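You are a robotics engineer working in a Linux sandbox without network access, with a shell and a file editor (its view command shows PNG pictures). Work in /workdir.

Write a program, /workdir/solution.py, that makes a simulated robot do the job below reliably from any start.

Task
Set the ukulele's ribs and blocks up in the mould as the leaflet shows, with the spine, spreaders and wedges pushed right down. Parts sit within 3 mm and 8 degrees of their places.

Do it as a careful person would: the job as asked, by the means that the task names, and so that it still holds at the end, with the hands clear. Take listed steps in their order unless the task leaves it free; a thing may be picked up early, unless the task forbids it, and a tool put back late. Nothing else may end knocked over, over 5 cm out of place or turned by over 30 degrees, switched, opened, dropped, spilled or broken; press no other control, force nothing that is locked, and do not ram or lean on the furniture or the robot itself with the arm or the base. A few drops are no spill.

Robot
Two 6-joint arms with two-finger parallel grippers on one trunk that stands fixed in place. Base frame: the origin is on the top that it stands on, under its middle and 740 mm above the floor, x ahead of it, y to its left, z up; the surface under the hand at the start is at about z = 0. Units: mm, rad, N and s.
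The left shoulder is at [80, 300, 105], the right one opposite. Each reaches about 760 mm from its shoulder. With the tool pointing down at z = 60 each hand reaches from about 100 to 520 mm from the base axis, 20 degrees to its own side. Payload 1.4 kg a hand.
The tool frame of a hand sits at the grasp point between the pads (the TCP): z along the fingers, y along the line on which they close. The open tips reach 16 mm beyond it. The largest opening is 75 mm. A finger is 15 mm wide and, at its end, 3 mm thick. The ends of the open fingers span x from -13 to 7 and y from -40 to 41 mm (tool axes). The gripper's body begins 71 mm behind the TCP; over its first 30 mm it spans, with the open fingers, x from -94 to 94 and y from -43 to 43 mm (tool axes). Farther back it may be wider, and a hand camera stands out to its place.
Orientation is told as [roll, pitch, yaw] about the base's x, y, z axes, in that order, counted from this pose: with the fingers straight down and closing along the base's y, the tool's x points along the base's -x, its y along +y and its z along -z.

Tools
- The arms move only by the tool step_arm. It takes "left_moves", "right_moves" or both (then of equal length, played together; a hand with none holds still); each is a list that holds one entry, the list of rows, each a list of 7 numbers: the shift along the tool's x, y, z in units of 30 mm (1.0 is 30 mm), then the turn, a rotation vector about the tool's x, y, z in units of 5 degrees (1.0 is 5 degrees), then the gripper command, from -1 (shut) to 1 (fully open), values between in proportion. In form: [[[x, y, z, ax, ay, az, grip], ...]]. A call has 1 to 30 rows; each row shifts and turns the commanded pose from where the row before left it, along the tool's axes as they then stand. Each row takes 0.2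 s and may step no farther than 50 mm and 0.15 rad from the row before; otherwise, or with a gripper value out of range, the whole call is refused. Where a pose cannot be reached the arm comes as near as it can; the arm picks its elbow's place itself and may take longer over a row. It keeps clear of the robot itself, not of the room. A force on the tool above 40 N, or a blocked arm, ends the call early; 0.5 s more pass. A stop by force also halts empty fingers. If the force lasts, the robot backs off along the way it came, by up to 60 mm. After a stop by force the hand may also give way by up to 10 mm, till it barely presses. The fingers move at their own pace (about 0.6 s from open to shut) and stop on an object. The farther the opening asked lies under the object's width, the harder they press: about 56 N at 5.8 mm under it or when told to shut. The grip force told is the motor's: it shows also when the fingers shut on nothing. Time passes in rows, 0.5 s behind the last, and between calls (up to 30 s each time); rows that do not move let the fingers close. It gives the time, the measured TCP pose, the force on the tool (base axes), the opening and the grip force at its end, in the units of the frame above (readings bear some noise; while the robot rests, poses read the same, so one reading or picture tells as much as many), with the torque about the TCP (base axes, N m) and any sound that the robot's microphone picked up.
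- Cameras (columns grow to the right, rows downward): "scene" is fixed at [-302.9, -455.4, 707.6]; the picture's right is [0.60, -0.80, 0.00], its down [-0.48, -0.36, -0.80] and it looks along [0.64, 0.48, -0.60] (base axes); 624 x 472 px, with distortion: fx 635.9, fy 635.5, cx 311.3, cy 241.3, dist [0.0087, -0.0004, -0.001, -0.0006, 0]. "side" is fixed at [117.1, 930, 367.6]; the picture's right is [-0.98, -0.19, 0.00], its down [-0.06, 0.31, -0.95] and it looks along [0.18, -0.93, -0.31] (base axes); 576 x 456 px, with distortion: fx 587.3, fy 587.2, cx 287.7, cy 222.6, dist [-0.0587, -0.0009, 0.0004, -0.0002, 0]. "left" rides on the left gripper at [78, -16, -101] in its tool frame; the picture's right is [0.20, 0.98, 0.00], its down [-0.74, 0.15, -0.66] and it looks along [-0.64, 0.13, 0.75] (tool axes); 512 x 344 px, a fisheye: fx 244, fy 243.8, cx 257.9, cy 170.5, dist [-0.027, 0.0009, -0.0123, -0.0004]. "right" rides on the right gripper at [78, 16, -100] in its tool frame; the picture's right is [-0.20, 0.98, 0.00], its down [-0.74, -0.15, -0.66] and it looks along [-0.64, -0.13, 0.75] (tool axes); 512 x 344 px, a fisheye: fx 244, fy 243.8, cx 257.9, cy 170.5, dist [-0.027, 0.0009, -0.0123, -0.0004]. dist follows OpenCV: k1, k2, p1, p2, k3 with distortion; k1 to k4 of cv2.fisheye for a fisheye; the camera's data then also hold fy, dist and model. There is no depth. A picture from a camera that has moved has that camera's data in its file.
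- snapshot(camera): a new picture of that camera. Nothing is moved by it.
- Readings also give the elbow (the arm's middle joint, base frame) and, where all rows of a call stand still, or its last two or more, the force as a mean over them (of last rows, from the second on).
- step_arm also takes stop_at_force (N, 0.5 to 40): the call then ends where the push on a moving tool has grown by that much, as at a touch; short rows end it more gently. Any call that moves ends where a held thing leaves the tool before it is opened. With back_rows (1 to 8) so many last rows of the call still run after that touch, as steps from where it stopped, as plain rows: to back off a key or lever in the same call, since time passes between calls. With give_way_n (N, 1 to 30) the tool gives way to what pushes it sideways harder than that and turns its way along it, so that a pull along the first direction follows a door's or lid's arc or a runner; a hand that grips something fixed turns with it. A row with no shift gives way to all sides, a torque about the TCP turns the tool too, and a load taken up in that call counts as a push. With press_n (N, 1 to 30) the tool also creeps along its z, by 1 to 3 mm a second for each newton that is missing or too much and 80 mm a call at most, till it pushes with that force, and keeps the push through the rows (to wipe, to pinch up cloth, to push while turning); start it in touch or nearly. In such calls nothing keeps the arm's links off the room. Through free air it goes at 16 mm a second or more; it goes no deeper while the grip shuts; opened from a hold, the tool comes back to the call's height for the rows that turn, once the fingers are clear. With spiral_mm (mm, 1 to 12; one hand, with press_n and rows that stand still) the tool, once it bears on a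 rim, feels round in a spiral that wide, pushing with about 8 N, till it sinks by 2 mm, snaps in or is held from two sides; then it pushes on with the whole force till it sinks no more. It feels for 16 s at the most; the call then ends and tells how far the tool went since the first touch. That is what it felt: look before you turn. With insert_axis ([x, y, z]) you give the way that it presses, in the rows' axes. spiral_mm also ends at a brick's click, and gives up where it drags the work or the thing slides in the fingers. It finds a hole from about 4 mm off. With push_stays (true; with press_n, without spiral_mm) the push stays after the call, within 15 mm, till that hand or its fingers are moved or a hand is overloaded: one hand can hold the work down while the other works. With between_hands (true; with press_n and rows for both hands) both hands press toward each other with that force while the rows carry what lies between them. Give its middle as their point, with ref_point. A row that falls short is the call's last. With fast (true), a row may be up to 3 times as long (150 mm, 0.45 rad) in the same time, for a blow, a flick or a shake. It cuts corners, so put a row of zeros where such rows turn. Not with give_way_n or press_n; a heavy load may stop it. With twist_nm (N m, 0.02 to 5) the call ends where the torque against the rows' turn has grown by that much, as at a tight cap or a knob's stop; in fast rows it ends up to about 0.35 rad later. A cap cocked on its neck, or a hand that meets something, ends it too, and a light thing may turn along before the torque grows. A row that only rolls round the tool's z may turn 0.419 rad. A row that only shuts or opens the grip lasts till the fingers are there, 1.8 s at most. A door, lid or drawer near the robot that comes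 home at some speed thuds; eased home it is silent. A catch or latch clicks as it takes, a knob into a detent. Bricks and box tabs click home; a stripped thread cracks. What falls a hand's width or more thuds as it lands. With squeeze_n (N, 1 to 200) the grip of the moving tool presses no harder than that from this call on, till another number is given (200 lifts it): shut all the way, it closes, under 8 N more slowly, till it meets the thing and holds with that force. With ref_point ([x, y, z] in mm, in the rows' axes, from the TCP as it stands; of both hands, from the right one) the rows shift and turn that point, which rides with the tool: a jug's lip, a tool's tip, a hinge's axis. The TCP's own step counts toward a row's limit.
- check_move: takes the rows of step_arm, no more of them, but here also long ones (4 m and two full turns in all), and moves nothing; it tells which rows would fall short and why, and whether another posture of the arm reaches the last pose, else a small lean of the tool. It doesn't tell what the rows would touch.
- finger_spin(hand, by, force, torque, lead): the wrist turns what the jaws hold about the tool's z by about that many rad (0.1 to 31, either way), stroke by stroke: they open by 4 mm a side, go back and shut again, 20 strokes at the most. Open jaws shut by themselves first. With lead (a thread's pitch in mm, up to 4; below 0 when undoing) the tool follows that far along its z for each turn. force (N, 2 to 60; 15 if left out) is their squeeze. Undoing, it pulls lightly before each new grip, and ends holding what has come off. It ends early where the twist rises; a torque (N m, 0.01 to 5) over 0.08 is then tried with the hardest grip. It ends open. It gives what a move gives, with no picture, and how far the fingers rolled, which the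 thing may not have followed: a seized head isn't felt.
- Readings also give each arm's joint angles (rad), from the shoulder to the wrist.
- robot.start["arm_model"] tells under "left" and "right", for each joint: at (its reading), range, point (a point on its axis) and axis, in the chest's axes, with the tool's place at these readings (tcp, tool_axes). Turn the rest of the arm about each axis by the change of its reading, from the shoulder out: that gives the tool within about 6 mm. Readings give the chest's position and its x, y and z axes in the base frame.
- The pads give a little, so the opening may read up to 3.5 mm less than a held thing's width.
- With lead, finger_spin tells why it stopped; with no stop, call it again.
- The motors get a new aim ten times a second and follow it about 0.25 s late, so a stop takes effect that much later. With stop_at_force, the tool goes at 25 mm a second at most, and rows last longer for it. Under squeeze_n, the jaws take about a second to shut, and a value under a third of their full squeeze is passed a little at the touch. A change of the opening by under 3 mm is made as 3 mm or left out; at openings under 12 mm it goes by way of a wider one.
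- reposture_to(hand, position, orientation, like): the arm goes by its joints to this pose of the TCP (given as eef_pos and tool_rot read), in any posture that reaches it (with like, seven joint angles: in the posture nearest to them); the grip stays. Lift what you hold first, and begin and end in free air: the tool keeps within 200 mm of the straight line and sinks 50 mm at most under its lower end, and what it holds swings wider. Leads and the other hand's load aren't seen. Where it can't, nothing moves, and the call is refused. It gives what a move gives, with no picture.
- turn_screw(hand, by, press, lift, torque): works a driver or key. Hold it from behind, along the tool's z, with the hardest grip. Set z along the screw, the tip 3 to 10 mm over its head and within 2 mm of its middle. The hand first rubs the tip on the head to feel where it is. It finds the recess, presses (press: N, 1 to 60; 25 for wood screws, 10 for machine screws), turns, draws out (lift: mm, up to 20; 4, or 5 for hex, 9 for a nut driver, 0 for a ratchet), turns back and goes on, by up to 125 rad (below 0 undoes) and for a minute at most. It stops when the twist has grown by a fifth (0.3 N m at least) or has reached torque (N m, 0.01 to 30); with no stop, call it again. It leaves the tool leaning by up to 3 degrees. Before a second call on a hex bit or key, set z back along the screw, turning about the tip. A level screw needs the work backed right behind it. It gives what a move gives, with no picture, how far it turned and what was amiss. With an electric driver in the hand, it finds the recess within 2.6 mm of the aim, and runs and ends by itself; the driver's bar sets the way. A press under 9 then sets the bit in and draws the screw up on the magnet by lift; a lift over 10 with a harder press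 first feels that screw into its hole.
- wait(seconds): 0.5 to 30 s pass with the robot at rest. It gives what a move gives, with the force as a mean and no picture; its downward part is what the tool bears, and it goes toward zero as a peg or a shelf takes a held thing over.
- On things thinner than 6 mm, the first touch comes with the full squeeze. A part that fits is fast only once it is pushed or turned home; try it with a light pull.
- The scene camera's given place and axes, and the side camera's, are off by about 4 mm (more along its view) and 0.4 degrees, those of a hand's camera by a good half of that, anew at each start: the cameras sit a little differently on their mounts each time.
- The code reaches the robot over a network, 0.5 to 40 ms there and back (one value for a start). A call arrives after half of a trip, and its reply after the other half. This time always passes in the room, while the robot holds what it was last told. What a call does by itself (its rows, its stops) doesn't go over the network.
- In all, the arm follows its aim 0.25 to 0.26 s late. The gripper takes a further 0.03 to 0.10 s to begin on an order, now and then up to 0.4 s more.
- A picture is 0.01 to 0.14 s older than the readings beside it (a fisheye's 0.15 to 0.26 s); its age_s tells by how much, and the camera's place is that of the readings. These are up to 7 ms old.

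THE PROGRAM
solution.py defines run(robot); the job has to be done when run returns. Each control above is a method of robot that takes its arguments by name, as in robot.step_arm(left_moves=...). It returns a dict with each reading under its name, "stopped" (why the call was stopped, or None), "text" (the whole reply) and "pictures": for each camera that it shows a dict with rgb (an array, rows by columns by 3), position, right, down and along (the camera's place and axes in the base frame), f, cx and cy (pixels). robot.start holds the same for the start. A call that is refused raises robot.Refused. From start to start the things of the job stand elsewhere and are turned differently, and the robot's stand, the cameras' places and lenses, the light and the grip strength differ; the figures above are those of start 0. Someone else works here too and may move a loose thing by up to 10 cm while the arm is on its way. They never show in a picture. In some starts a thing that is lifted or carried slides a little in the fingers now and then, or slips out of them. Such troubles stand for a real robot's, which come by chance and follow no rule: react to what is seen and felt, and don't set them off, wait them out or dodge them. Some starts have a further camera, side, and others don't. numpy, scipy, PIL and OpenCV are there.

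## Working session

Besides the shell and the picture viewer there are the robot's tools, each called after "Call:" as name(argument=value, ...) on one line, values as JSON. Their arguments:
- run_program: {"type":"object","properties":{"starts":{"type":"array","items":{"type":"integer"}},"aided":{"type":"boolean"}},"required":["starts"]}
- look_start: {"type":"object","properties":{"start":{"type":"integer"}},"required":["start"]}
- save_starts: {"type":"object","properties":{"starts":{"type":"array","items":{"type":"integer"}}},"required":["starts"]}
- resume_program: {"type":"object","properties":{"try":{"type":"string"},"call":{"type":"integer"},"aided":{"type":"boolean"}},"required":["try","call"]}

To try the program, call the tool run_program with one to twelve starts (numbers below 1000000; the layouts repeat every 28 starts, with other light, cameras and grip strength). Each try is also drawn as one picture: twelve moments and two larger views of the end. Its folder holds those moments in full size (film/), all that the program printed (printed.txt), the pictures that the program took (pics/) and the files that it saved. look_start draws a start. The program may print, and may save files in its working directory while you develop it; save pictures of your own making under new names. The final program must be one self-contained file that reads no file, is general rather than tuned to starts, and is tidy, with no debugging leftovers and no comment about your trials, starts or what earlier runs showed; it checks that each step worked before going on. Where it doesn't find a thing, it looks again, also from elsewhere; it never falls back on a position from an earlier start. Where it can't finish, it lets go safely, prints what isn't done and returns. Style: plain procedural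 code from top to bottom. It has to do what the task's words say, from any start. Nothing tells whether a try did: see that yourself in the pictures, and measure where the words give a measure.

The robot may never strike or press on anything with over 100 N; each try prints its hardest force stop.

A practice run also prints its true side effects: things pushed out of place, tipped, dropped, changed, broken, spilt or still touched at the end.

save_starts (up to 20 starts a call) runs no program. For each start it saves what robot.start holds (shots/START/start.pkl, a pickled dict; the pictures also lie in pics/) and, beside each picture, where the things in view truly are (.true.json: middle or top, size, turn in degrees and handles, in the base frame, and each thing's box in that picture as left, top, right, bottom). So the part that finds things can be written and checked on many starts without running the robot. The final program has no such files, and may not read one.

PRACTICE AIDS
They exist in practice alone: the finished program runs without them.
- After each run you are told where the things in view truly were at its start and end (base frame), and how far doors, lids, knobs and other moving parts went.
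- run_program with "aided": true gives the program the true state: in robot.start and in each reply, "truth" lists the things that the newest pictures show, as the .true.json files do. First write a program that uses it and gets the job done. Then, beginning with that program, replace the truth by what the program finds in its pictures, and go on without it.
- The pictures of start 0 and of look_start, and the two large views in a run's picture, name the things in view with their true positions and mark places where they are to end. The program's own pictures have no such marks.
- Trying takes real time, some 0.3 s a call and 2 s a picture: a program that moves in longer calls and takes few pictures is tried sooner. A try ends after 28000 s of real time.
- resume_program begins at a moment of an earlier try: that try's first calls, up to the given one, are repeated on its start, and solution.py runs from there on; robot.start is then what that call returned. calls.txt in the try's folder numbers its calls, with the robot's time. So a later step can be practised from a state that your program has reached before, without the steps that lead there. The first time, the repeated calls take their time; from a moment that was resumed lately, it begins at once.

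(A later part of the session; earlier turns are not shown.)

```bash
cd /workdir && ls && wc -l src/*.py && cat src/00_head.py src/10_geometry.py src/20_shapes.py
```

```text
dev
pics
runs
shots
solution.py
src
start0
v
   20 src/00_head.py
   60 src/10_geometry.py
  243 src/20_shapes.py
  268 src/30_vision.py
  178 src/40_arm.py
  258 src/50_motion.py
  230 src/60_looking.py
  186 src/65_finding.py
  152 src/70_planning.py
  135 src/75_handling.py
  129 src/80_seating.py
   69 src/90_job.py
 1928 total
"""Set a ukulele's ribs, blocks, spine, spreaders and wedges up in their mould.

All places are in the mould's frame, in mm: the origin lies on the table under the mould's
middle, x points to its red dot and z up. Poses are 4 x 4 matrices.
"""
import contextlib
import functools
import itertools
import re
from types import SimpleNamespace

import cv2
import numpy as np
from scipy.interpolate import CubicSpline
from scipy.spatial import ConvexHull, cKDTree
from scipy.spatial.transform import Rotation


class Setback(Exception):
    """A step did not work; the text says how."""
# ---------------------------------------------------------------------------------------------
# Geometry
# ---------------------------------------------------------------------------------------------

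X, Y, Z = range(3)
inverse = np.linalg.inv
norm = np.linalg.norm


def unit(vectors):
    return vectors / (norm(vectors, axis=-1, keepdims=True) + 1e-12)


def frame(rotation, place):
    pose = np.zeros(np.broadcast_shapes(np.shape(rotation)[:-2], np.shape(place)[:-1]) + (4, 4))
    pose[..., :3, :3] = rotation
    pose[..., :3, 3] = place
    pose[..., 3, 3] = 1
    return pose


def shift(x=0.0, y=0.0, z=0.0):
    return frame(np.eye(3), np.stack(np.broadcast_arrays(x, y, z), -1))


def spin(axis, angle):
    """A turn about a coordinate axis."""
    pose = frame(np.eye(3), np.zeros(np.shape(angle) + (3,)))
    i, j = (axis + 1) % 3, (axis + 2) % 3
    pose[..., i, i] = pose[..., j, j] = np.cos(angle)
    pose[..., j, i] = np.sin(angle)
    pose[..., i, j] = -np.sin(angle)
    return pose


def twist(step):
    """The pose for six numbers: a shift and a rotation vector."""
    step = np.array(step, float)
    return frame(Rotation.from_rotvec(step[..., 3:]).as_matrix(), step[..., :3])


def untwist(pose):
    turn = Rotation.from_matrix(pose[..., :3, :3]).as_rotvec()
    return np.concatenate([pose[..., :3, 3], turn], -1)


def apply(pose, points):
    return points @ np.swapaxes(pose[..., :3, :3], -1, -2) + pose[..., None, :3, 3]


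def between(start, end, spacing):
    """Poses on the straight way from start (left out) to end, about spacing mm apart."""
    step = untwist(inverse(start) @ end)
    count = int(max(norm(step[:3]), 200 * norm(step[3:])) / spacing) + 1
    return start @ twist(np.outer(np.arange(1, count + 1) / count, step))


def upright(pose, z):
    """The nearest pose that stands upright at this height."""
    return shift(*pose[:2, 3], z) @ spin(Z, np.arctan2(pose[Y, X], pose[X, X]))
# ---------------------------------------------------------------------------------------------
# Shapes: each has points on its edges, flat faces that hide things, and points on its skin
# ---------------------------------------------------------------------------------------------

MOULD_TOP, MOULD_FLOOR, GROOVE_FLOOR = 50.0, 14.4, 9.6
MOULD_HALF = (145.0, 107.6)
MOULD_CORNER = 20.3
BEARINGS = [0, 8, 16, 24, 32, 42, 54, 66, 78, 90, 102, 114, 126, 138, 150, 160, 170, 180]
CAVITY = [118.7, 119.35, 119.3, 116.25, 109.25, 93.55, 69.45, 57.65, 56.1, 60.4, 71.25, 85.8,
          99.6, 112.0, 119.65, 121.05, 120.3, 118.85]
GROOVE = [(115.0, 96.9, 19.4), (96.9, 85.5, 7.5), (85.5, -86.5, 9.4), (-86.5, -98.7, 7.5),
          (-98.7, -115.3, 15.4)]
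RIB_PLAY, RIB_THICKNESS, RIB_HEIGHT, RIB_MIDDLE = 0.4, 2.6, 54.8, 50.0
SPINE = (170.6, 18.0, 39.6)
SPINE_NOTCHES, SPINE_MIDDLE = (-59.0, 23.0, 69.0), -0.5
SPINE_NOTCH_WIDTH, SPINE_NOTCH_FLOOR = 17.8, 21.6
SPREADER_THICKNESS, SPREADER_HEIGHT = 16.0, 46.3
SPREADER_NOTCH = (20.0, 17.5)
SPREADER_BEVEL = (2.0, 4.0)
BLOCK_HEIGHT = 71.4
WEDGE = (12.0, 14.0, 87.0)
WEDGE_POINT = (8.0, 25.0)
HOLDER = (32.0, 32.0, 35.2)
HOLDER_FLOOR = 3.5
LEAFLET = (420.0, 297.0, 0.52)

# A finger's sections along the tool's z: z, the far and near x, and the thickness.
FINGER = [(15.7, -4.9, 9.3, 0.8), (-14.7, -27.4, 9.3, 6.2), (-42.0, -44.6, 9.3, 17.4),
          (-71.0, -76.0, 16.0, 25.0)]
FINGERTIP = 16.0
WIDEST = 75.0


def level(points, z):
    return np.column_stack([points, np.full(len(points), z)])


def ring(points):
    return np.vstack([points, points[:1]])


def rectangle(length, width):
    return np.array([[1, 1], [-1, 1], [-1, -1], [1, -1]]) * [length / 2, width / 2]


def circle(x, y, z, radius):
    turn = np.linspace(0, 2 * np.pi, 17)
    return level(np.column_stack([x + radius * np.cos(turn), y + radius * np.sin(turn)]), z)


def along(line, spacing=2.5):
    """Evenly spread points on a polyline, with its direction at each."""
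    line = np.asarray(line, float)
    steps = np.diff(line, axis=0)
    reach = np.concatenate([[0], np.cumsum(norm(steps, axis=1))])
    count = max(1, round(reach[-1] / spacing))
    marks = (np.arange(count) + 0.5) * reach[-1] / count
    piece = np.searchsorted(reach, marks) - 1
    tangents = unit(steps[piece])
    return line[piece] + tangents * (marks - reach[piece])[:, None], tangents


def sides(corners):
    return list(zip(corners, np.roll(corners, -1, 0)))


def band(line, other):
    """The four-cornered faces between two polylines."""
    return np.stack([line[:-1], line[1:], other[1:], other[:-1]], 1)


def wall(line, low, high):
    return band(level(line, low), level(line, high))


def box_faces(low, high):
    low, high = np.array(low, float), np.array(high, float)
    plan = rectangle(*(high - low)[:2]) + (high + low)[:2] / 2
    return np.vstack([wall(ring(plan), low[Z], high[Z]),
                      [level(plan, low[Z]), level(plan, high[Z])]])


def skin_points(faces, spacing=3.0):
    points = []
    for a, b, c, d in faces:
        u = np.linspace(0, 1, int(max(norm(b - a), norm(c - d)) / spacing) + 2)[:, None, None]
        v = np.linspace(0, 1, int(max(norm(d - a), norm(c - b)) / spacing) + 2)[:, None]
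        points.append(((a + u * (b - a)) * (1 - v) + (d + u * (c - d)) * v).reshape(-1, 3))
    points = np.vstack(points)
    return points[np.unique(np.round(points / (spacing / 2)), axis=0, return_index=True)[1]]


def new_shape(lines, faces, top=None, spacing=2.5, skin_spacing=3.0):
    """top is the polyline by which the shape is searched for from above."""
    points, tangents = (np.vstack(half) for half in zip(*(along(l, spacing) for l in lines)))
    faces = np.vstack(faces)
    skin = skin_points(faces, skin_spacing)
    return SimpleNamespace(points=points, tangents=tangents, faces=faces, top=top, skin=skin,
                           tree=cKDTree(skin), red_side=np.zeros((len(points), 2, 3)))


def joined(things):
    """The edges and faces of several things as one shape."""
    turns = [thing.pose[:3, :3].T for thing in things]
    return SimpleNamespace(
        points=np.vstack([apply(thing.pose, thing.shape.points) for thing in things]),
        faces=np.vstack([apply(thing.pose, thing.shape.faces) for thing in things]),
        tangents=np.vstack([thing.shape.tangents @ turn for thing, turn in zip(things, turns)]),
        red_side=np.vstack([thing.shape.red_side @ turn for thing, turn in zip(things, turns)]))


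def half_outline(inset=0.0, count=73):
    """The left half of the cavity's outline, from the neck end to the tail end."""
    bearing = np.linspace(0, np.pi, count)
    radius = CubicSpline(np.radians(BEARINGS), CAVITY, bc_type="clamped")(bearing)
    line = radius[:, None] * np.column_stack([np.cos(bearing), np.sin(bearing)])
    return line - inset * outward(line)


def outward(line):
    return unit(np.gradient(line, axis=0)) @ [[0, -1], [1, 0]]


def mould_shape():
    half = half_outline()
    cavity = np.vstack([half, half[-2::-1] * [1, -1]])
    angles = np.arange(4)[:, None] * np.pi / 2 + np.linspace(0, np.pi / 2, 6)
    centres = rectangle(*(2 * (np.array(MOULD_HALF) - MOULD_CORNER)))[:, None]
    outside = centres + MOULD_CORNER * np.stack([np.cos(angles), np.sin(angles)], -1)
    outside = ring(outside.reshape(-1, 2))
    groove = np.array([(x, width) for *ends, width in GROOVE for x in ends])
    groove = np.vstack([groove, groove[::-1] * [1, -1]])
    rim = cavity[::2]
    border = rim / np.abs(rim / np.subtract(MOULD_HALF, 2)).max(1, keepdims=True)
    lines = [level(cavity, MOULD_TOP), level(cavity, MOULD_FLOOR), level(outside, MOULD_TOP),
             level(outside, 0), circle(132.3, 0, MOULD_TOP, 5.5),
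             *sides(level(groove, MOULD_FLOOR)),
             *(circle(*screw, MOULD_TOP, 2.7) for screw in rectangle(254.4, 180))]
    faces = [wall(rim * 1.003, MOULD_FLOOR, MOULD_TOP), wall(outside, 0, MOULD_TOP),
             band(level(rim * 1.01, MOULD_TOP), level(border, MOULD_TOP))]
    shape = new_shape(lines, faces, [level(cavity, MOULD_TOP), level(outside, MOULD_TOP)], 3.0)
    floor = skin_points(band(level(half, MOULD_FLOOR), level(half * [1, -1], MOULD_FLOOR)))
    shape.skin = np.vstack([shape.skin, floor])
    return shape


def rib_line(side, inset):
    line = half_outline(RIB_PLAY + inset)
    line[[0, -1], Y] = RIB_PLAY
    return (line - [0, RIB_MIDDLE]) * [1, side]


def rib_shape(side):
    """A rib's edges also know on which side of them its red wood lies."""
    outer, middle, inner = (rib_line(side, inset * RIB_THICKNESS) for inset in (0, 0.5, 1))
    lines, inward = [], []
    for line, into in ((outer, -side), (inner, side)):
        for z, up in ((0, 1), (RIB_HEIGHT, -1)):
            lines.append(level(line, z))
            across = into * np.cross(along(lines[-1])[1], [0, 0, 1])
            inward.append(np.stack([across, np.broadcast_to([0, 0, up], across.shape)], 1))
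        for end, beside in ((0, 1), (-1, -2)):
            lines.append([[*line[end], 0], [*line[end], RIB_HEIGHT]])
            ways = unit(level([middle[end] - line[end], line[beside] - line[end]], 0))
            inward.append(np.tile(ways, (len(along(lines[-1])[0]), 1, 1)))
    shape = new_shape(lines, [wall(middle[::2], 0, RIB_HEIGHT)], [level(middle, RIB_HEIGHT)])
    shape.red_side = np.vstack(inward)
    return shape


def slab_shape(profile, thickness, boxes, marks=()):
    """A profile in x and z with a thickness in y; boxes (x from, to, z from, to) fill it."""
    front, back = (np.insert(np.array(profile, float), Y, y, 1)
                   for y in (-thickness / 2, thickness / 2))
    lines = sides(front) + sides(back) + list(zip(front, back))
    faces = [box_faces((a, -thickness / 2, c), (b, thickness / 2, d)) for a, b, c, d in boxes]
    top = [[np.array(a), np.array(b)] for a, b in lines if a[Z] == b[Z] == front[:, Z].max()]
    return new_shape([*lines, *marks], faces, [*top, *marks], 2.0)


def block_shape(width, thickness, height):
    half = width / 2
    profile = [(-half, 0), (half, 0), (half, height), (-half, height)]
    return slab_shape(profile, thickness, [(-half, half, 0, height)])


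def spine_shape():
    half, height, floor = SPINE[X] / 2, SPINE[Z], SPINE_NOTCH_FLOOR
    cuts = [x + way * SPINE_NOTCH_WIDTH / 2 for x in SPINE_NOTCHES for way in (-1, 1)]
    profile = [(half, height), (half, 0), (-half, 0), (-half, height)]
    for a, b in zip(cuts[::2], cuts[1::2]):
        profile += [(a, height), (a, floor), (b, floor), (b, height)]
    teeth = np.reshape([-half, *cuts, half], (-1, 2))
    boxes = [(-half, half, 0, floor)] + [(a, b, floor, height) for a, b in teeth]
    return slab_shape(profile, SPINE[Y], boxes, [circle(46.0, 0, height, 5.0)])


def spreader_shape(length):
    half, height = length / 2, SPREADER_HEIGHT
    notch, depth = SPREADER_NOTCH[0] / 2, SPREADER_NOTCH[1]
    foot = half - SPREADER_BEVEL[0]
    right = [(half, height), (half, SPREADER_BEVEL[1]), (foot, 0), (notch, 0), (notch, depth)]
    boxes = [(-foot, -notch, 0, depth), (notch, foot, 0, depth), (-half, half, depth, height)]
    return slab_shape(right + [(-x, z) for x, z in right[::-1]], SPREADER_THICKNESS, boxes)


def wedge_shape():
    half, point, taper = WEDGE[X] / 2, WEDGE_POINT[0] / 2, WEDGE_POINT[1]
    right = [(point, 0), (half, taper), (half, WEDGE[Z])]
    boxes = [(-point, point, 0, taper), (-half, half, taper, WEDGE[Z])]
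    return slab_shape(right + [(-x, z) for x, z in right[::-1]], WEDGE[Y], boxes)


def leaflet_shape():
    """The sheet leans back from its foot, which lies on the y axis."""
    width, height, lean = LEAFLET
    foot = np.array([[0, -width / 2, 5.6], [0, width / 2, 5.6]])
    head = foot + height * np.array([np.sin(lean), 0, np.cos(lean)])
    sheet = band(foot, head)
    props = [band(np.array([a, b]), np.array([b * [1, 1, 0], b])) for a, b in zip(foot, head)]
    return new_shape(sides(sheet[0]), [sheet, *props], [foot], 6.0, 6.0)


def fingers_shape(opening):
    """The outline of the open fingers as their own camera sees it."""
    lines = []
    for side in (1, -1):
        backs = [(near, side * (opening / 2 + thick), z) for z, _, near, thick in FINGER[:3]]
        pads = [(far, side * opening / 2, z) for z, far, _, _ in FINGER[:3]]
        lines += [backs, pads, [pads[0], backs[0]]]
    return new_shape(lines, [box_faces((-94, -43, -101), (0, 43, -71))], spacing=1.5)


def gripper_pieces(opening):
    """The corners of the convex pieces of a hand: fingers, body and camera."""
    pieces = []
    for side in (1, -1):
        sections = [[(x, side * (opening / 2 + y), z) for x in (far - min(thick, 5), near)
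                     for y in (0, max(thick, 3))] for z, far, near, thick in FINGER]
        pieces += [np.array(a + b) for a, b in zip(sections, sections[1:])]
    for low, high in (((-98, -58, -200), (15, 58, -68)), ((15, -45, -150), (102, 45, -74))):
        pieces.append(np.array(list(itertools.product(*zip(low, high))), float))
    return pieces
```

```bash
cd /workdir && cat src/40_arm.py src/50_motion.py
```

```text
# ---------------------------------------------------------------------------------------------
# The arms: kinematics, and what the pictures teach about their errors
# ---------------------------------------------------------------------------------------------

SHOULDER = (20.0, 105.0)
UPPER_ARM = 264.0
FOREARM = (-60.0, 245.0)
WRIST = 74.0
WRIST_TO_TOOL = (44.0, 0.0, 166.3)
DOWN = np.diag([-1.0, 1.0, -1.0, 1.0])
READY = np.array([0.0, 0.1, 1.6, 1.2, 0.0, 0.0])
STIFFNESS = np.array([75, 70, 75, 9, 9.5, 9.5]) * 1000
AXES = (Z, Y, Y, Y, X, Z)
HAND_BALLS = np.array([[96, 0, -106, 9], [-49, 0, -110, 50], [-12, 30, -45, 30],
                       [-12, -30, -45, 30]])
SURELY_FREE = 40.0
FRICTION = np.array([8, 20, 16, 18, 18, 14]) / 1000

# The errors of an arm, six numbers a row: where its base stands, then for each joint its
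# offset, gain, backlash and sag, and last how the tool sits on the wrist.
ERROR_MEAN = np.zeros((6, 6))
ERROR_MEAN[2:5] = np.array([[-4, -2, -3, -4, -7, -3], [4, 1.5, 1.2, 3.5, 4.5, 12],
                            [0, 3, 8, 5, 4, 0]]) / 1000
ERROR_SPREAD = np.array([
    [12, 12, 1.5, 0.002, 0.002, 0.03],
    [0.04] * 6,
    [0.006] * 6,
    [0.001, 0.001, 0.001, 0.0015, 0.0015, 0.004],
    [0, 0.007, 0.007, 0.007, 0.007, 0],
    [1, 1, 1, 0.005, 0.005, 0.005]])
ARM_NOISE = np.array([0.8, 0.8, 0.8, 0.004, 0.004, 0.008])


def links(arm, joints):
    """The frames of the six joints and of the tool in the base frame, as the motors tell."""
    joints = np.moveaxis(joints, -1, 0)
    steps = [shift(*arm.foot) @ spin(Z, joints[0]),
             shift(SHOULDER[0], 0, SHOULDER[1]) @ spin(Y, joints[1]),
             shift(z=UPPER_ARM) @ spin(Y, joints[2]),
             shift(FOREARM[0], 0, FOREARM[1]) @ spin(Y, joints[3]),
             shift(z=WRIST) @ spin(X, joints[4]),
             spin(Z, joints[5]),
             shift(*WRIST_TO_TOOL)]
    return list(itertools.accumulate(steps, np.matmul))


def solve_joints(arm, pose):
    """The joint angles for a tool pose in the base frame; NaN where it is too far."""
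    wrist = (pose @ inverse(shift(*WRIST_TO_TOOL)))[..., :3, 3] - arm.foot
    swing = np.arctan2(wrist[..., Y], wrist[..., X])
    upright = spin(Z, -swing) @ pose
    pitch = np.arctan2(upright[..., X, Z], upright[..., Z, Z]) % (2 * np.pi)
    bend = -np.arcsin(np.clip(upright[..., Y, Z], -1, 1))
    rolled = spin(X, -bend) @ spin(Y, -pitch) @ upright
    roll = np.arctan2(rolled[..., Y, X], rolled[..., X, X])
    out = np.hypot(wrist[..., X], wrist[..., Y]) - SHOULDER[0] - WRIST * np.sin(pitch)
    up = wrist[..., Z] - SHOULDER[1] - WRIST * np.cos(pitch)
    forearm = np.hypot(*FOREARM)
    cosine = (out ** 2 + up ** 2 - UPPER_ARM ** 2 - forearm ** 2) / (2 * UPPER_ARM * forearm)
    fold = np.arccos(np.where(np.abs(cosine) <= 1, cosine, np.nan))
    lift = np.arctan2(out, up) - np.arctan2(forearm * np.sin(fold), UPPER_ARM + forearm * cosine)
    elbow = fold - np.arctan2(*FOREARM)
    return np.stack([swing, lift, elbow, pitch - lift - elbow, bend, roll], -1)


def joint_room(arm, joints):
    """How far the nearest joint is from its limit; below zero where out of reach."""
    room = np.minimum(joints - arm.limits[:, 0], arm.limits[:, 1] - joints).min(-1)
    return np.nan_to_num(room, nan=-1.0)


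def body_room(arm, joints):
    """Roughly how much nearer the robot lets the hand come to its upper arm, foot and trunk."""
    frames = links(arm, joints)
    balls = apply(frames[-1], HAND_BALLS[:, :3])
    rooms = []
    for pose, length, radius in ((frames[1] @ shift(-24), UPPER_ARM, 55), (frames[0], 95, 67),
                                 (np.eye(4), 90, 60), (np.eye(4), 600, 30)):
        near = (balls - pose[..., None, :3, 3]) @ pose[..., :3, :3]
        near[..., Z] -= np.clip(near[..., Z], 0, length)
        rooms.append((norm(near, axis=-1) - HAND_BALLS[:, 3]).min(-1) - radius)
    return np.nan_to_num(np.min(rooms, 0), nan=-np.inf)


def gravity_load(arm, joints):
    """The lever of the hand's weight about each joint, in units of 300 mm."""
    frames = links(arm, joints)
    hand = frames[-1] @ shift(-WRIST_TO_TOOL[X], 0, -100)
    return np.stack([np.cross(hand[..., :3, 3] - joint[..., :3, 3], joint[..., :3, axis])[..., Z]
                     for joint, axis in zip(frames, AXES)], -1) / 300


def friction_gain(arm, joints):
    """The shoulder's friction grows with its load."""
    gain = np.ones(np.shape(joints))
    gain[..., 1] = np.maximum(0.4, gravity_load(arm, joints)[..., 1])
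    return gain


def joint_errors(arm, joints, slack, errors):
    return (errors[1] + errors[2] * (joints - READY) - errors[3] * slack
            + errors[4] * gravity_load(arm, joints))


def tool_pose(arm, joints, slack=0.0, errors=None):
    """Where the tool truly is at these readings, in the mould's frame."""
    errors = arm.errors if errors is None else errors
    true_joints = joints + joint_errors(arm, joints, slack, errors)
    return arm.base @ twist(errors[0]) @ links(arm, true_joints)[-1] @ twist(errors[5])


def joints_for(arm, pose):
    """The readings at which the tool truly has this pose."""
    errors = arm.errors
    in_base = inverse(arm.base @ twist(errors[0])) @ pose @ inverse(twist(errors[5]))
    true_joints = solve_joints(arm, in_base)
    return true_joints - joint_errors(arm, true_joints - errors[1], 0.0, errors)


def deflection(arm, joints, force, point):
    """By how much the commands must lead the soft joints to exert a force at a point."""
    frames = arm.base @ np.array(links(arm, joints)[:6])
    moments = np.cross(point - frames[:, :3, 3], force)
    return (moments * frames[np.arange(6), :3, AXES]).sum(1) / STIFFNESS


def calibrate(arm):
    """Fit the arm's errors to all poses that its camera has measured."""
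    joints, slack, seen, weights = (np.array(column) for column in zip(*arm.sightings))

    def misfit(scaled):
        errors = ERROR_MEAN + ERROR_SPREAD * scaled.reshape(6, 6)
        off = untwist(inverse(seen) @ tool_pose(arm, joints, slack, errors))
        return (weights @ off[..., None])[..., 0]

    scaled = ((arm.errors - ERROR_MEAN) / (ERROR_SPREAD + 1e-12)).ravel()
    for _ in range(3 if len(joints) < 10 else 1):
        residual = misfit(scaled)
        slope = np.stack([(misfit(scaled + 0.01 * step) - residual) / 0.01
                          for step in np.eye(36)], -1)
        trust = 1 / np.sqrt(1 + (residual ** 2).sum(1) / (30 if len(joints) >= 6 else np.inf))
        slope = (slope * trust[:, None, None]).reshape(-1, 36)
        residual = (residual * trust[:, None]).ravel()
        normal = slope.T @ slope + np.eye(36)
        scaled = scaled - np.linalg.solve(normal, slope.T @ residual + scaled)
    arm.errors = ERROR_MEAN + ERROR_SPREAD * scaled.reshape(6, 6)
    arm.doubt = inverse(normal)


def tool_spread(arm, joints, slack):
    """The root of the covariance of the tool's pose, in its own axes, at these readings."""
    nudged = arm.errors + 0.01 * ERROR_SPREAD * np.eye(36).reshape(36, 6, 6)
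    poses = np.array([tool_pose(arm, joints, slack, errors) for errors in nudged])
    slope = untwist(inverse(tool_pose(arm, joints, slack)) @ poses) / 0.01
    return np.linalg.cholesky(slope.T @ arm.doubt @ slope + np.diag(ARM_NOISE ** 2))


def read_pose(reply, name):
    turn = Rotation.from_euler("xyz", reply[name + "_tool_rot"]).as_matrix()
    return frame(turn, reply[name + "_eef_pos"]) @ DOWN


def new_arm(start, name):
    model = start["arm_model"][name]
    side = 1 if name == "left" else -1
    ranges = np.array(model["range"])[[0, 1, 3, 4, 5, 6]]
    ranges[4] -= np.pi / 2
    ranges[[0, 4, 5]] *= -side
    foot = np.add(model["point"][0], start["chest position"]) * [1, 1, 0]
    arm = SimpleNamespace(
        name=name, side=side, foot=foot, limits=np.sort(ranges), base=np.eye(4),
        errors=ERROR_MEAN.copy(), doubt=np.eye(36), sightings=[], command=read_pose(start, name),
        lag=np.array([-FRICTION, FRICTION]), slack=np.zeros(6), grip=1.0,
        opening=start[name + "_opening"],
        held=None, in_hand=None, parked=False, adrift=False, trim=np.eye(4), lead=np.zeros(6))
    arm.joints = solve_joints(arm, arm.command)
    arm.mount = inverse(arm.command) @ camera_pose(start["pictures"][name])
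    return arm
# ---------------------------------------------------------------------------------------------
# Moving without touching anything
# ---------------------------------------------------------------------------------------------

PARKED = np.array([1.1, -0.55, 2.05, 1.25, 0.0, 0.0])
TRAVEL_MARGIN = 14.0
ABOVE_PARTS = 100.0
FAR = 40.0
WORK_AREA_SIDE = 490.0


def where_is(arm):
    return tool_pose(arm, arm.joints, arm.slack) @ arm.trim


def present_command(arm):
    return solve_joints(arm, arm.command)


def other_arm(job, arm):
    return job.arms[job.arms[0] is arm]


def grip_value(opening):
    return float(np.clip(2 * opening / WIDEST - 1, -1, 1))


def rows_through(arm, poses):
    """The rows that take the commanded pose through these poses."""
    steps = untwist(inverse(np.array([arm.command, *poses[:-1]])) @ poses)
    return [[*(step[:3] / 30).tolist(), *(np.degrees(step[3:]) / 5).tolist(), arm.grip]
            for step in steps]


def send(job, arm, commands, **options):
    """Command these joint angles, one a row, and take in the readings."""
    stops = [arm.command, *links(arm, np.array(commands))[-1]]
    poses = np.vstack([between(a, b, 28.0) for a, b in zip(stops, stops[1:])])
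    for first in range(0, len(poses), 30):
        batch = poses[first:first + 30]
        try:
            job.reply = job.robot.step_arm(**{arm.name + "_moves": [rows_through(arm, batch)]},
                                           **options)
        except job.robot.Refused as refusal:
            raise Setback(f"the robot refused a move: {refusal}") from None
        arm.command, arm.opening = batch[-1], job.reply[arm.name + "_opening"]
        arm.joints = solve_joints(arm, read_pose(job.reply, arm.name))
        if job.reply["stopped"]:
            for each in job.arms:
                each.command, each.lead = read_pose(job.reply, each.name), np.zeros(6)
                each.adrift = False
            raise Setback(job.reply["stopped"])
        if f"{arm.name} hand out of reach" in job.reply["text"]:
            arm.command, arm.lead, arm.adrift = read_pose(job.reply, arm.name), np.zeros(6), True
            raise Setback("the hand fell short of a pose")
    arm.slack = np.tanh(3 * (commands[-1] - arm.joints) / FRICTION)


def restate_command(job, arm):
    """Where an arm fell short, the robot has changed its commanded pose; set it outright."""
    turn = Rotation.from_matrix((arm.command @ DOWN)[:3, :3]).as_euler("xyz")
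    with contextlib.suppress(job.robot.Refused):
        job.reply = job.robot.reposture_to(
            hand=arm.name, position=arm.command[:3, 3].tolist(), orientation=turn.tolist(),
            like=list(job.reply[arm.name + "_joint angles"]))
        arm.joints, arm.adrift = solve_joints(arm, read_pose(job.reply, arm.name)), False


def robot_allows(job, arm, tools):
    """Whether the hand may go to these poses; near its own body the robot is asked."""
    joints = joints_for(arm, tools)
    if body_room(arm, joints).min() > SURELY_FREE:
        return True
    take_turn(job, arm)
    way = np.linspace(arm.joints, joints[0], 6)[1:]
    poses = links(arm, np.vstack([way, joints + [0, 0, 0.04, 0, 0, 0]]))[-1]
    reply = job.robot.check_move(**{arm.name + "_moves": [rows_through(arm, poses)]})
    short = reply.get(f"{arm.name} hand would fall short", "").split("(")[0]
    return all(int(row) <= len(way) for row in re.findall(r"\d+", short))


def against_friction(arm, path):
    """The commands that make the joints, which trail them and have play, follow a path;
    also the way, -1, 0 or 1, that each joint goes last."""
    backlash = arm.errors[3]
    resting = arm.joints - backlash * arm.slack
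    lags = arm.lag * friction_gain(arm, np.array(path))[:, None]
    command = arm.joints + np.clip(present_command(arm) - arm.lead - arm.joints, *lags[0])
    commands, ways = [], np.zeros(6, int)
    for joints, lag in zip(path, lags):
        moving = np.abs(joints - resting) > 0.0015
        ways = np.where(moving, np.sign(joints - resting), ways)
        lead = np.where(joints > resting, lag[1] + backlash, lag[0] - backlash)
        command = np.where(moving, joints + lead, command)
        resting = np.where(moving, joints, resting)
        commands.append(command)
    return np.array(commands), ways


def follow(job, arm, path, lead=None):
    """Move along a path of readings. In free air, learn how the joints trail; in touch with
    something, let the commands run ahead by lead as well."""
    if joint_room(arm, np.array(path)).min() < 0:
        raise Setback("a pose is out of reach")
    free = lead is None and not arm.lead.any()
    commands, ways = against_friction(arm, path)
    commands = commands[[*range(len(path)), -1]]
    lead = np.zeros(6) if lead is None else lead
    commands += lead + np.outer(np.maximum(0, 2 - np.arange(len(commands))) / 3, arm.lead - lead)
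    arm.lead = lead
    send(job, arm, np.clip(commands, *arm.limits.T))
    lag = (commands[-1] - arm.joints) / friction_gain(arm, arm.joints)
    for joint in np.flatnonzero(ways * free):
        way = int(ways[joint] > 0)
        arm.lag[way, joint] += 0.5 * (lag[joint] - arm.lag[way, joint])
    arm.lag = np.clip(arm.lag, *np.multiply.outer([[-2.2, 0.3], [-0.3, 2.2]], FRICTION))


def glide(job, arm, goal, spacing=8.0):
    """Move the tool straight to a pose."""
    follow(job, arm, joints_for(arm, between(where_is(arm), goal, spacing) @ inverse(arm.trim)))


def tube(line, radius):
    centres = along(line, 15.0)[0]
    ways = unit(np.array([w for w in itertools.product((-1, 0, 1), repeat=3) if any(w)], float))
    return (centres[:, None] + radius * ways).reshape(-1, 3)


def obstacles(job, arm, ignored=()):
    """Points on all that the hand must not touch, from the lowest to the highest."""
    other = other_arm(job, arm)
    bones = [joint[:3, 3] for joint in links(other, other.joints if other.parked else
                                             PARKED * [other.side, 1, 1, 1, 1, 1])]
    robot = [tube([(0, 0, 0), (0, 0, 80)], 55), tube([(0, 0, 80), (0, 0, 400)], 28),
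             tube([arm.foot, arm.foot + (0, 0, 110)], 48), tube(bones[:5], 55),
             tube(bones[4:], 90)]
    points = [apply(arm.base @ twist(arm.errors[0]), np.vstack(robot)), job.surroundings]
    points += [apply(thing.pose, thing.shape.skin) for thing in job.things
               if thing.pose is not None and thing is not arm.held
               and not any(thing is other for other in ignored)]
    points = np.vstack(points).astype(np.float32)
    return points[points[:, Z].argsort()]


@functools.lru_cache(None)
def hand_hulls(opening):
    return [(corners, np.unique(ConvexHull(corners).equations.round(4), axis=0))
            for corners in gripper_pieces(opening)]


def clearance(points, pose, opening, load=None, enough=FAR):
    """The distance, up to enough, from the hand at this pose to the points and the table.

    load is a shape in the hand, with its pose there.
    """
    hulls = hand_hulls(round(opening))
    corners = np.vstack([piece for piece, _ in hulls])
    if load is not None:
        shape, in_hand = load
        corners = np.vstack([corners, apply(in_hand, shape.points[::4])])
    placed = apply(pose, corners)
    low, high = placed.min(0) - enough, placed.max(0) + enough
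    points = points[slice(*np.searchsorted(points[:, Z], [low[Z], high[Z]]))]
    points = points[((points[:, :2] > low[:2]) & (points[:, :2] < high[:2])).all(1)]
    points = apply(inverse(pose), points)
    least = min(enough, placed[:, Z].min())
    for piece, planes in hulls if len(points) else ():
        near = points[((points > piece.min(0) - least) & (points < piece.max(0) + least)).all(1)]
        least = (near @ planes[:, :3].T + planes[:, 3]).max(1).min(initial=least)
    if load is not None and len(points) and least > 0:
        distances = shape.tree.query(apply(inverse(in_hand), points), distance_upper_bound=least)
        least = distances[0].min(initial=least)
    return least


def joint_line(arm, start, end, spacing):
    """Readings from start (left out) to end, so that the hand goes about spacing mm a step."""
    probes = links(arm, np.linspace(start, end, 6))[-1]
    steps = untwist(inverse(probes[:-1]) @ probes[1:])
    length = np.maximum(norm(steps[:, :3], axis=1), 200 * norm(steps[:, 3:], axis=1)).max() * 5
    return np.linspace(start, end, int(length / spacing) + 2)[1:]


def raised(arm, joints):
    """These readings with the shoulder drawn back till the hand and its load are above all."""
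    points = np.vstack(gripper_pieces(arm.opening))
    if arm.held is not None:
        points = np.vstack([points, apply(arm.in_hand, arm.held.shape.points)])
    options = joints - np.outer(np.arange(0, 0.5, 0.02), [0, 1, 0, 0, 0, 0])
    high = apply(tool_pose(arm, options), points)[..., Z].min(1) > ABOVE_PARTS
    return options[high.argmax()]


def detours(arm, goal):
    """Lists of readings to pass on the way, the best first."""
    start = arm.joints
    yield [raised(arm, joints) for joints in (start, goal) if (raised(arm, joints) != joints).any()]
    yield []
    rise, draw_in = np.array([0, -1, 0, 0, 0, 0]), np.array([0, -1.3, 1, 0, 0, 0])
    for up in (0.1, 0.2, 0.35):
        yield [(start + goal) / 2 + up * rise]
        yield [start + up * rise, goal + up * rise]
    chance = np.random.default_rng(0)
    for count in range(150):
        vias = [start, goal] if count % 2 else [start + chance.random() * (goal - start)]
        yield [via + 0.4 * chance.random() * rise + 0.5 * chance.random() * draw_in
               + chance.normal(0, 0.1, 6) for via in vias]


def find_way(job, arm, goal, points):
    load = None if arm.held is None else (arm.held.shape, arm.in_hand)
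    opening = arm.opening if arm.held else (arm.grip + 1) * WIDEST / 2

    def room(pose, enough):
        return clearance(points, pose, opening, load, enough)

    ends = tool_pose(arm, np.array([arm.joints, goal]))
    end_rooms = np.array([room(pose, TRAVEL_MARGIN) for pose in ends]) - 1
    from_body = min(SURELY_FREE, *body_room(arm, np.array([arm.joints, goal]))) - 3
    for vias in detours(arm, goal):
        stops = [arm.joints, *vias, goal]
        path = np.vstack([joint_line(arm, a, b, 9.0) for a, b in zip(stops, stops[1:])])
        if body_room(arm, path).min() < from_body or any(joint_room(arm, v) < 0.04 for v in vias):
            continue
        poses = tool_pose(arm, path)
        from_ends = norm(poses[:, None, :3, 3] - ends[:, :3, 3], axis=-1)
        needed = np.minimum((end_rooms + 0.1 * from_ends).min(1), TRAVEL_MARGIN)
        order = np.random.default_rng(0).permutation(len(poses))
        if all(room(poses[k], TRAVEL_MARGIN) >= needed[k] for k in order):
            return stops
    return None


def travel(job, arm, goal):
    """Go to the goal readings round all that is known to be in the way."""
    if joint_room(arm, goal) < 0:
        raise Setback("a pose is out of reach")
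    if arm.adrift:
        restate_command(job, arm)
    stops = find_way(job, arm, goal, obstacles(job, arm))
    if stops is None:
        raise Setback("there is no free way for the hand")
    arm.parked, arm.trim = False, np.eye(4)
    path = np.vstack([joint_line(arm, a, b, 24.0) for a, b in zip(stops, stops[1:])])
    first, last = (arm.joints + path[0]) / 2, path[-2:].mean(0)
    follow(job, arm, [first, *path[:-1], last, goal])


def park(job, arm):
    if not arm.parked:
        travel(job, arm, PARKED * [arm.side, 1, 1, 1, 1, 1])
        arm.parked = True


def take_turn(job, arm):
    """Make room for this arm."""
    park(job, other_arm(job, arm))
```

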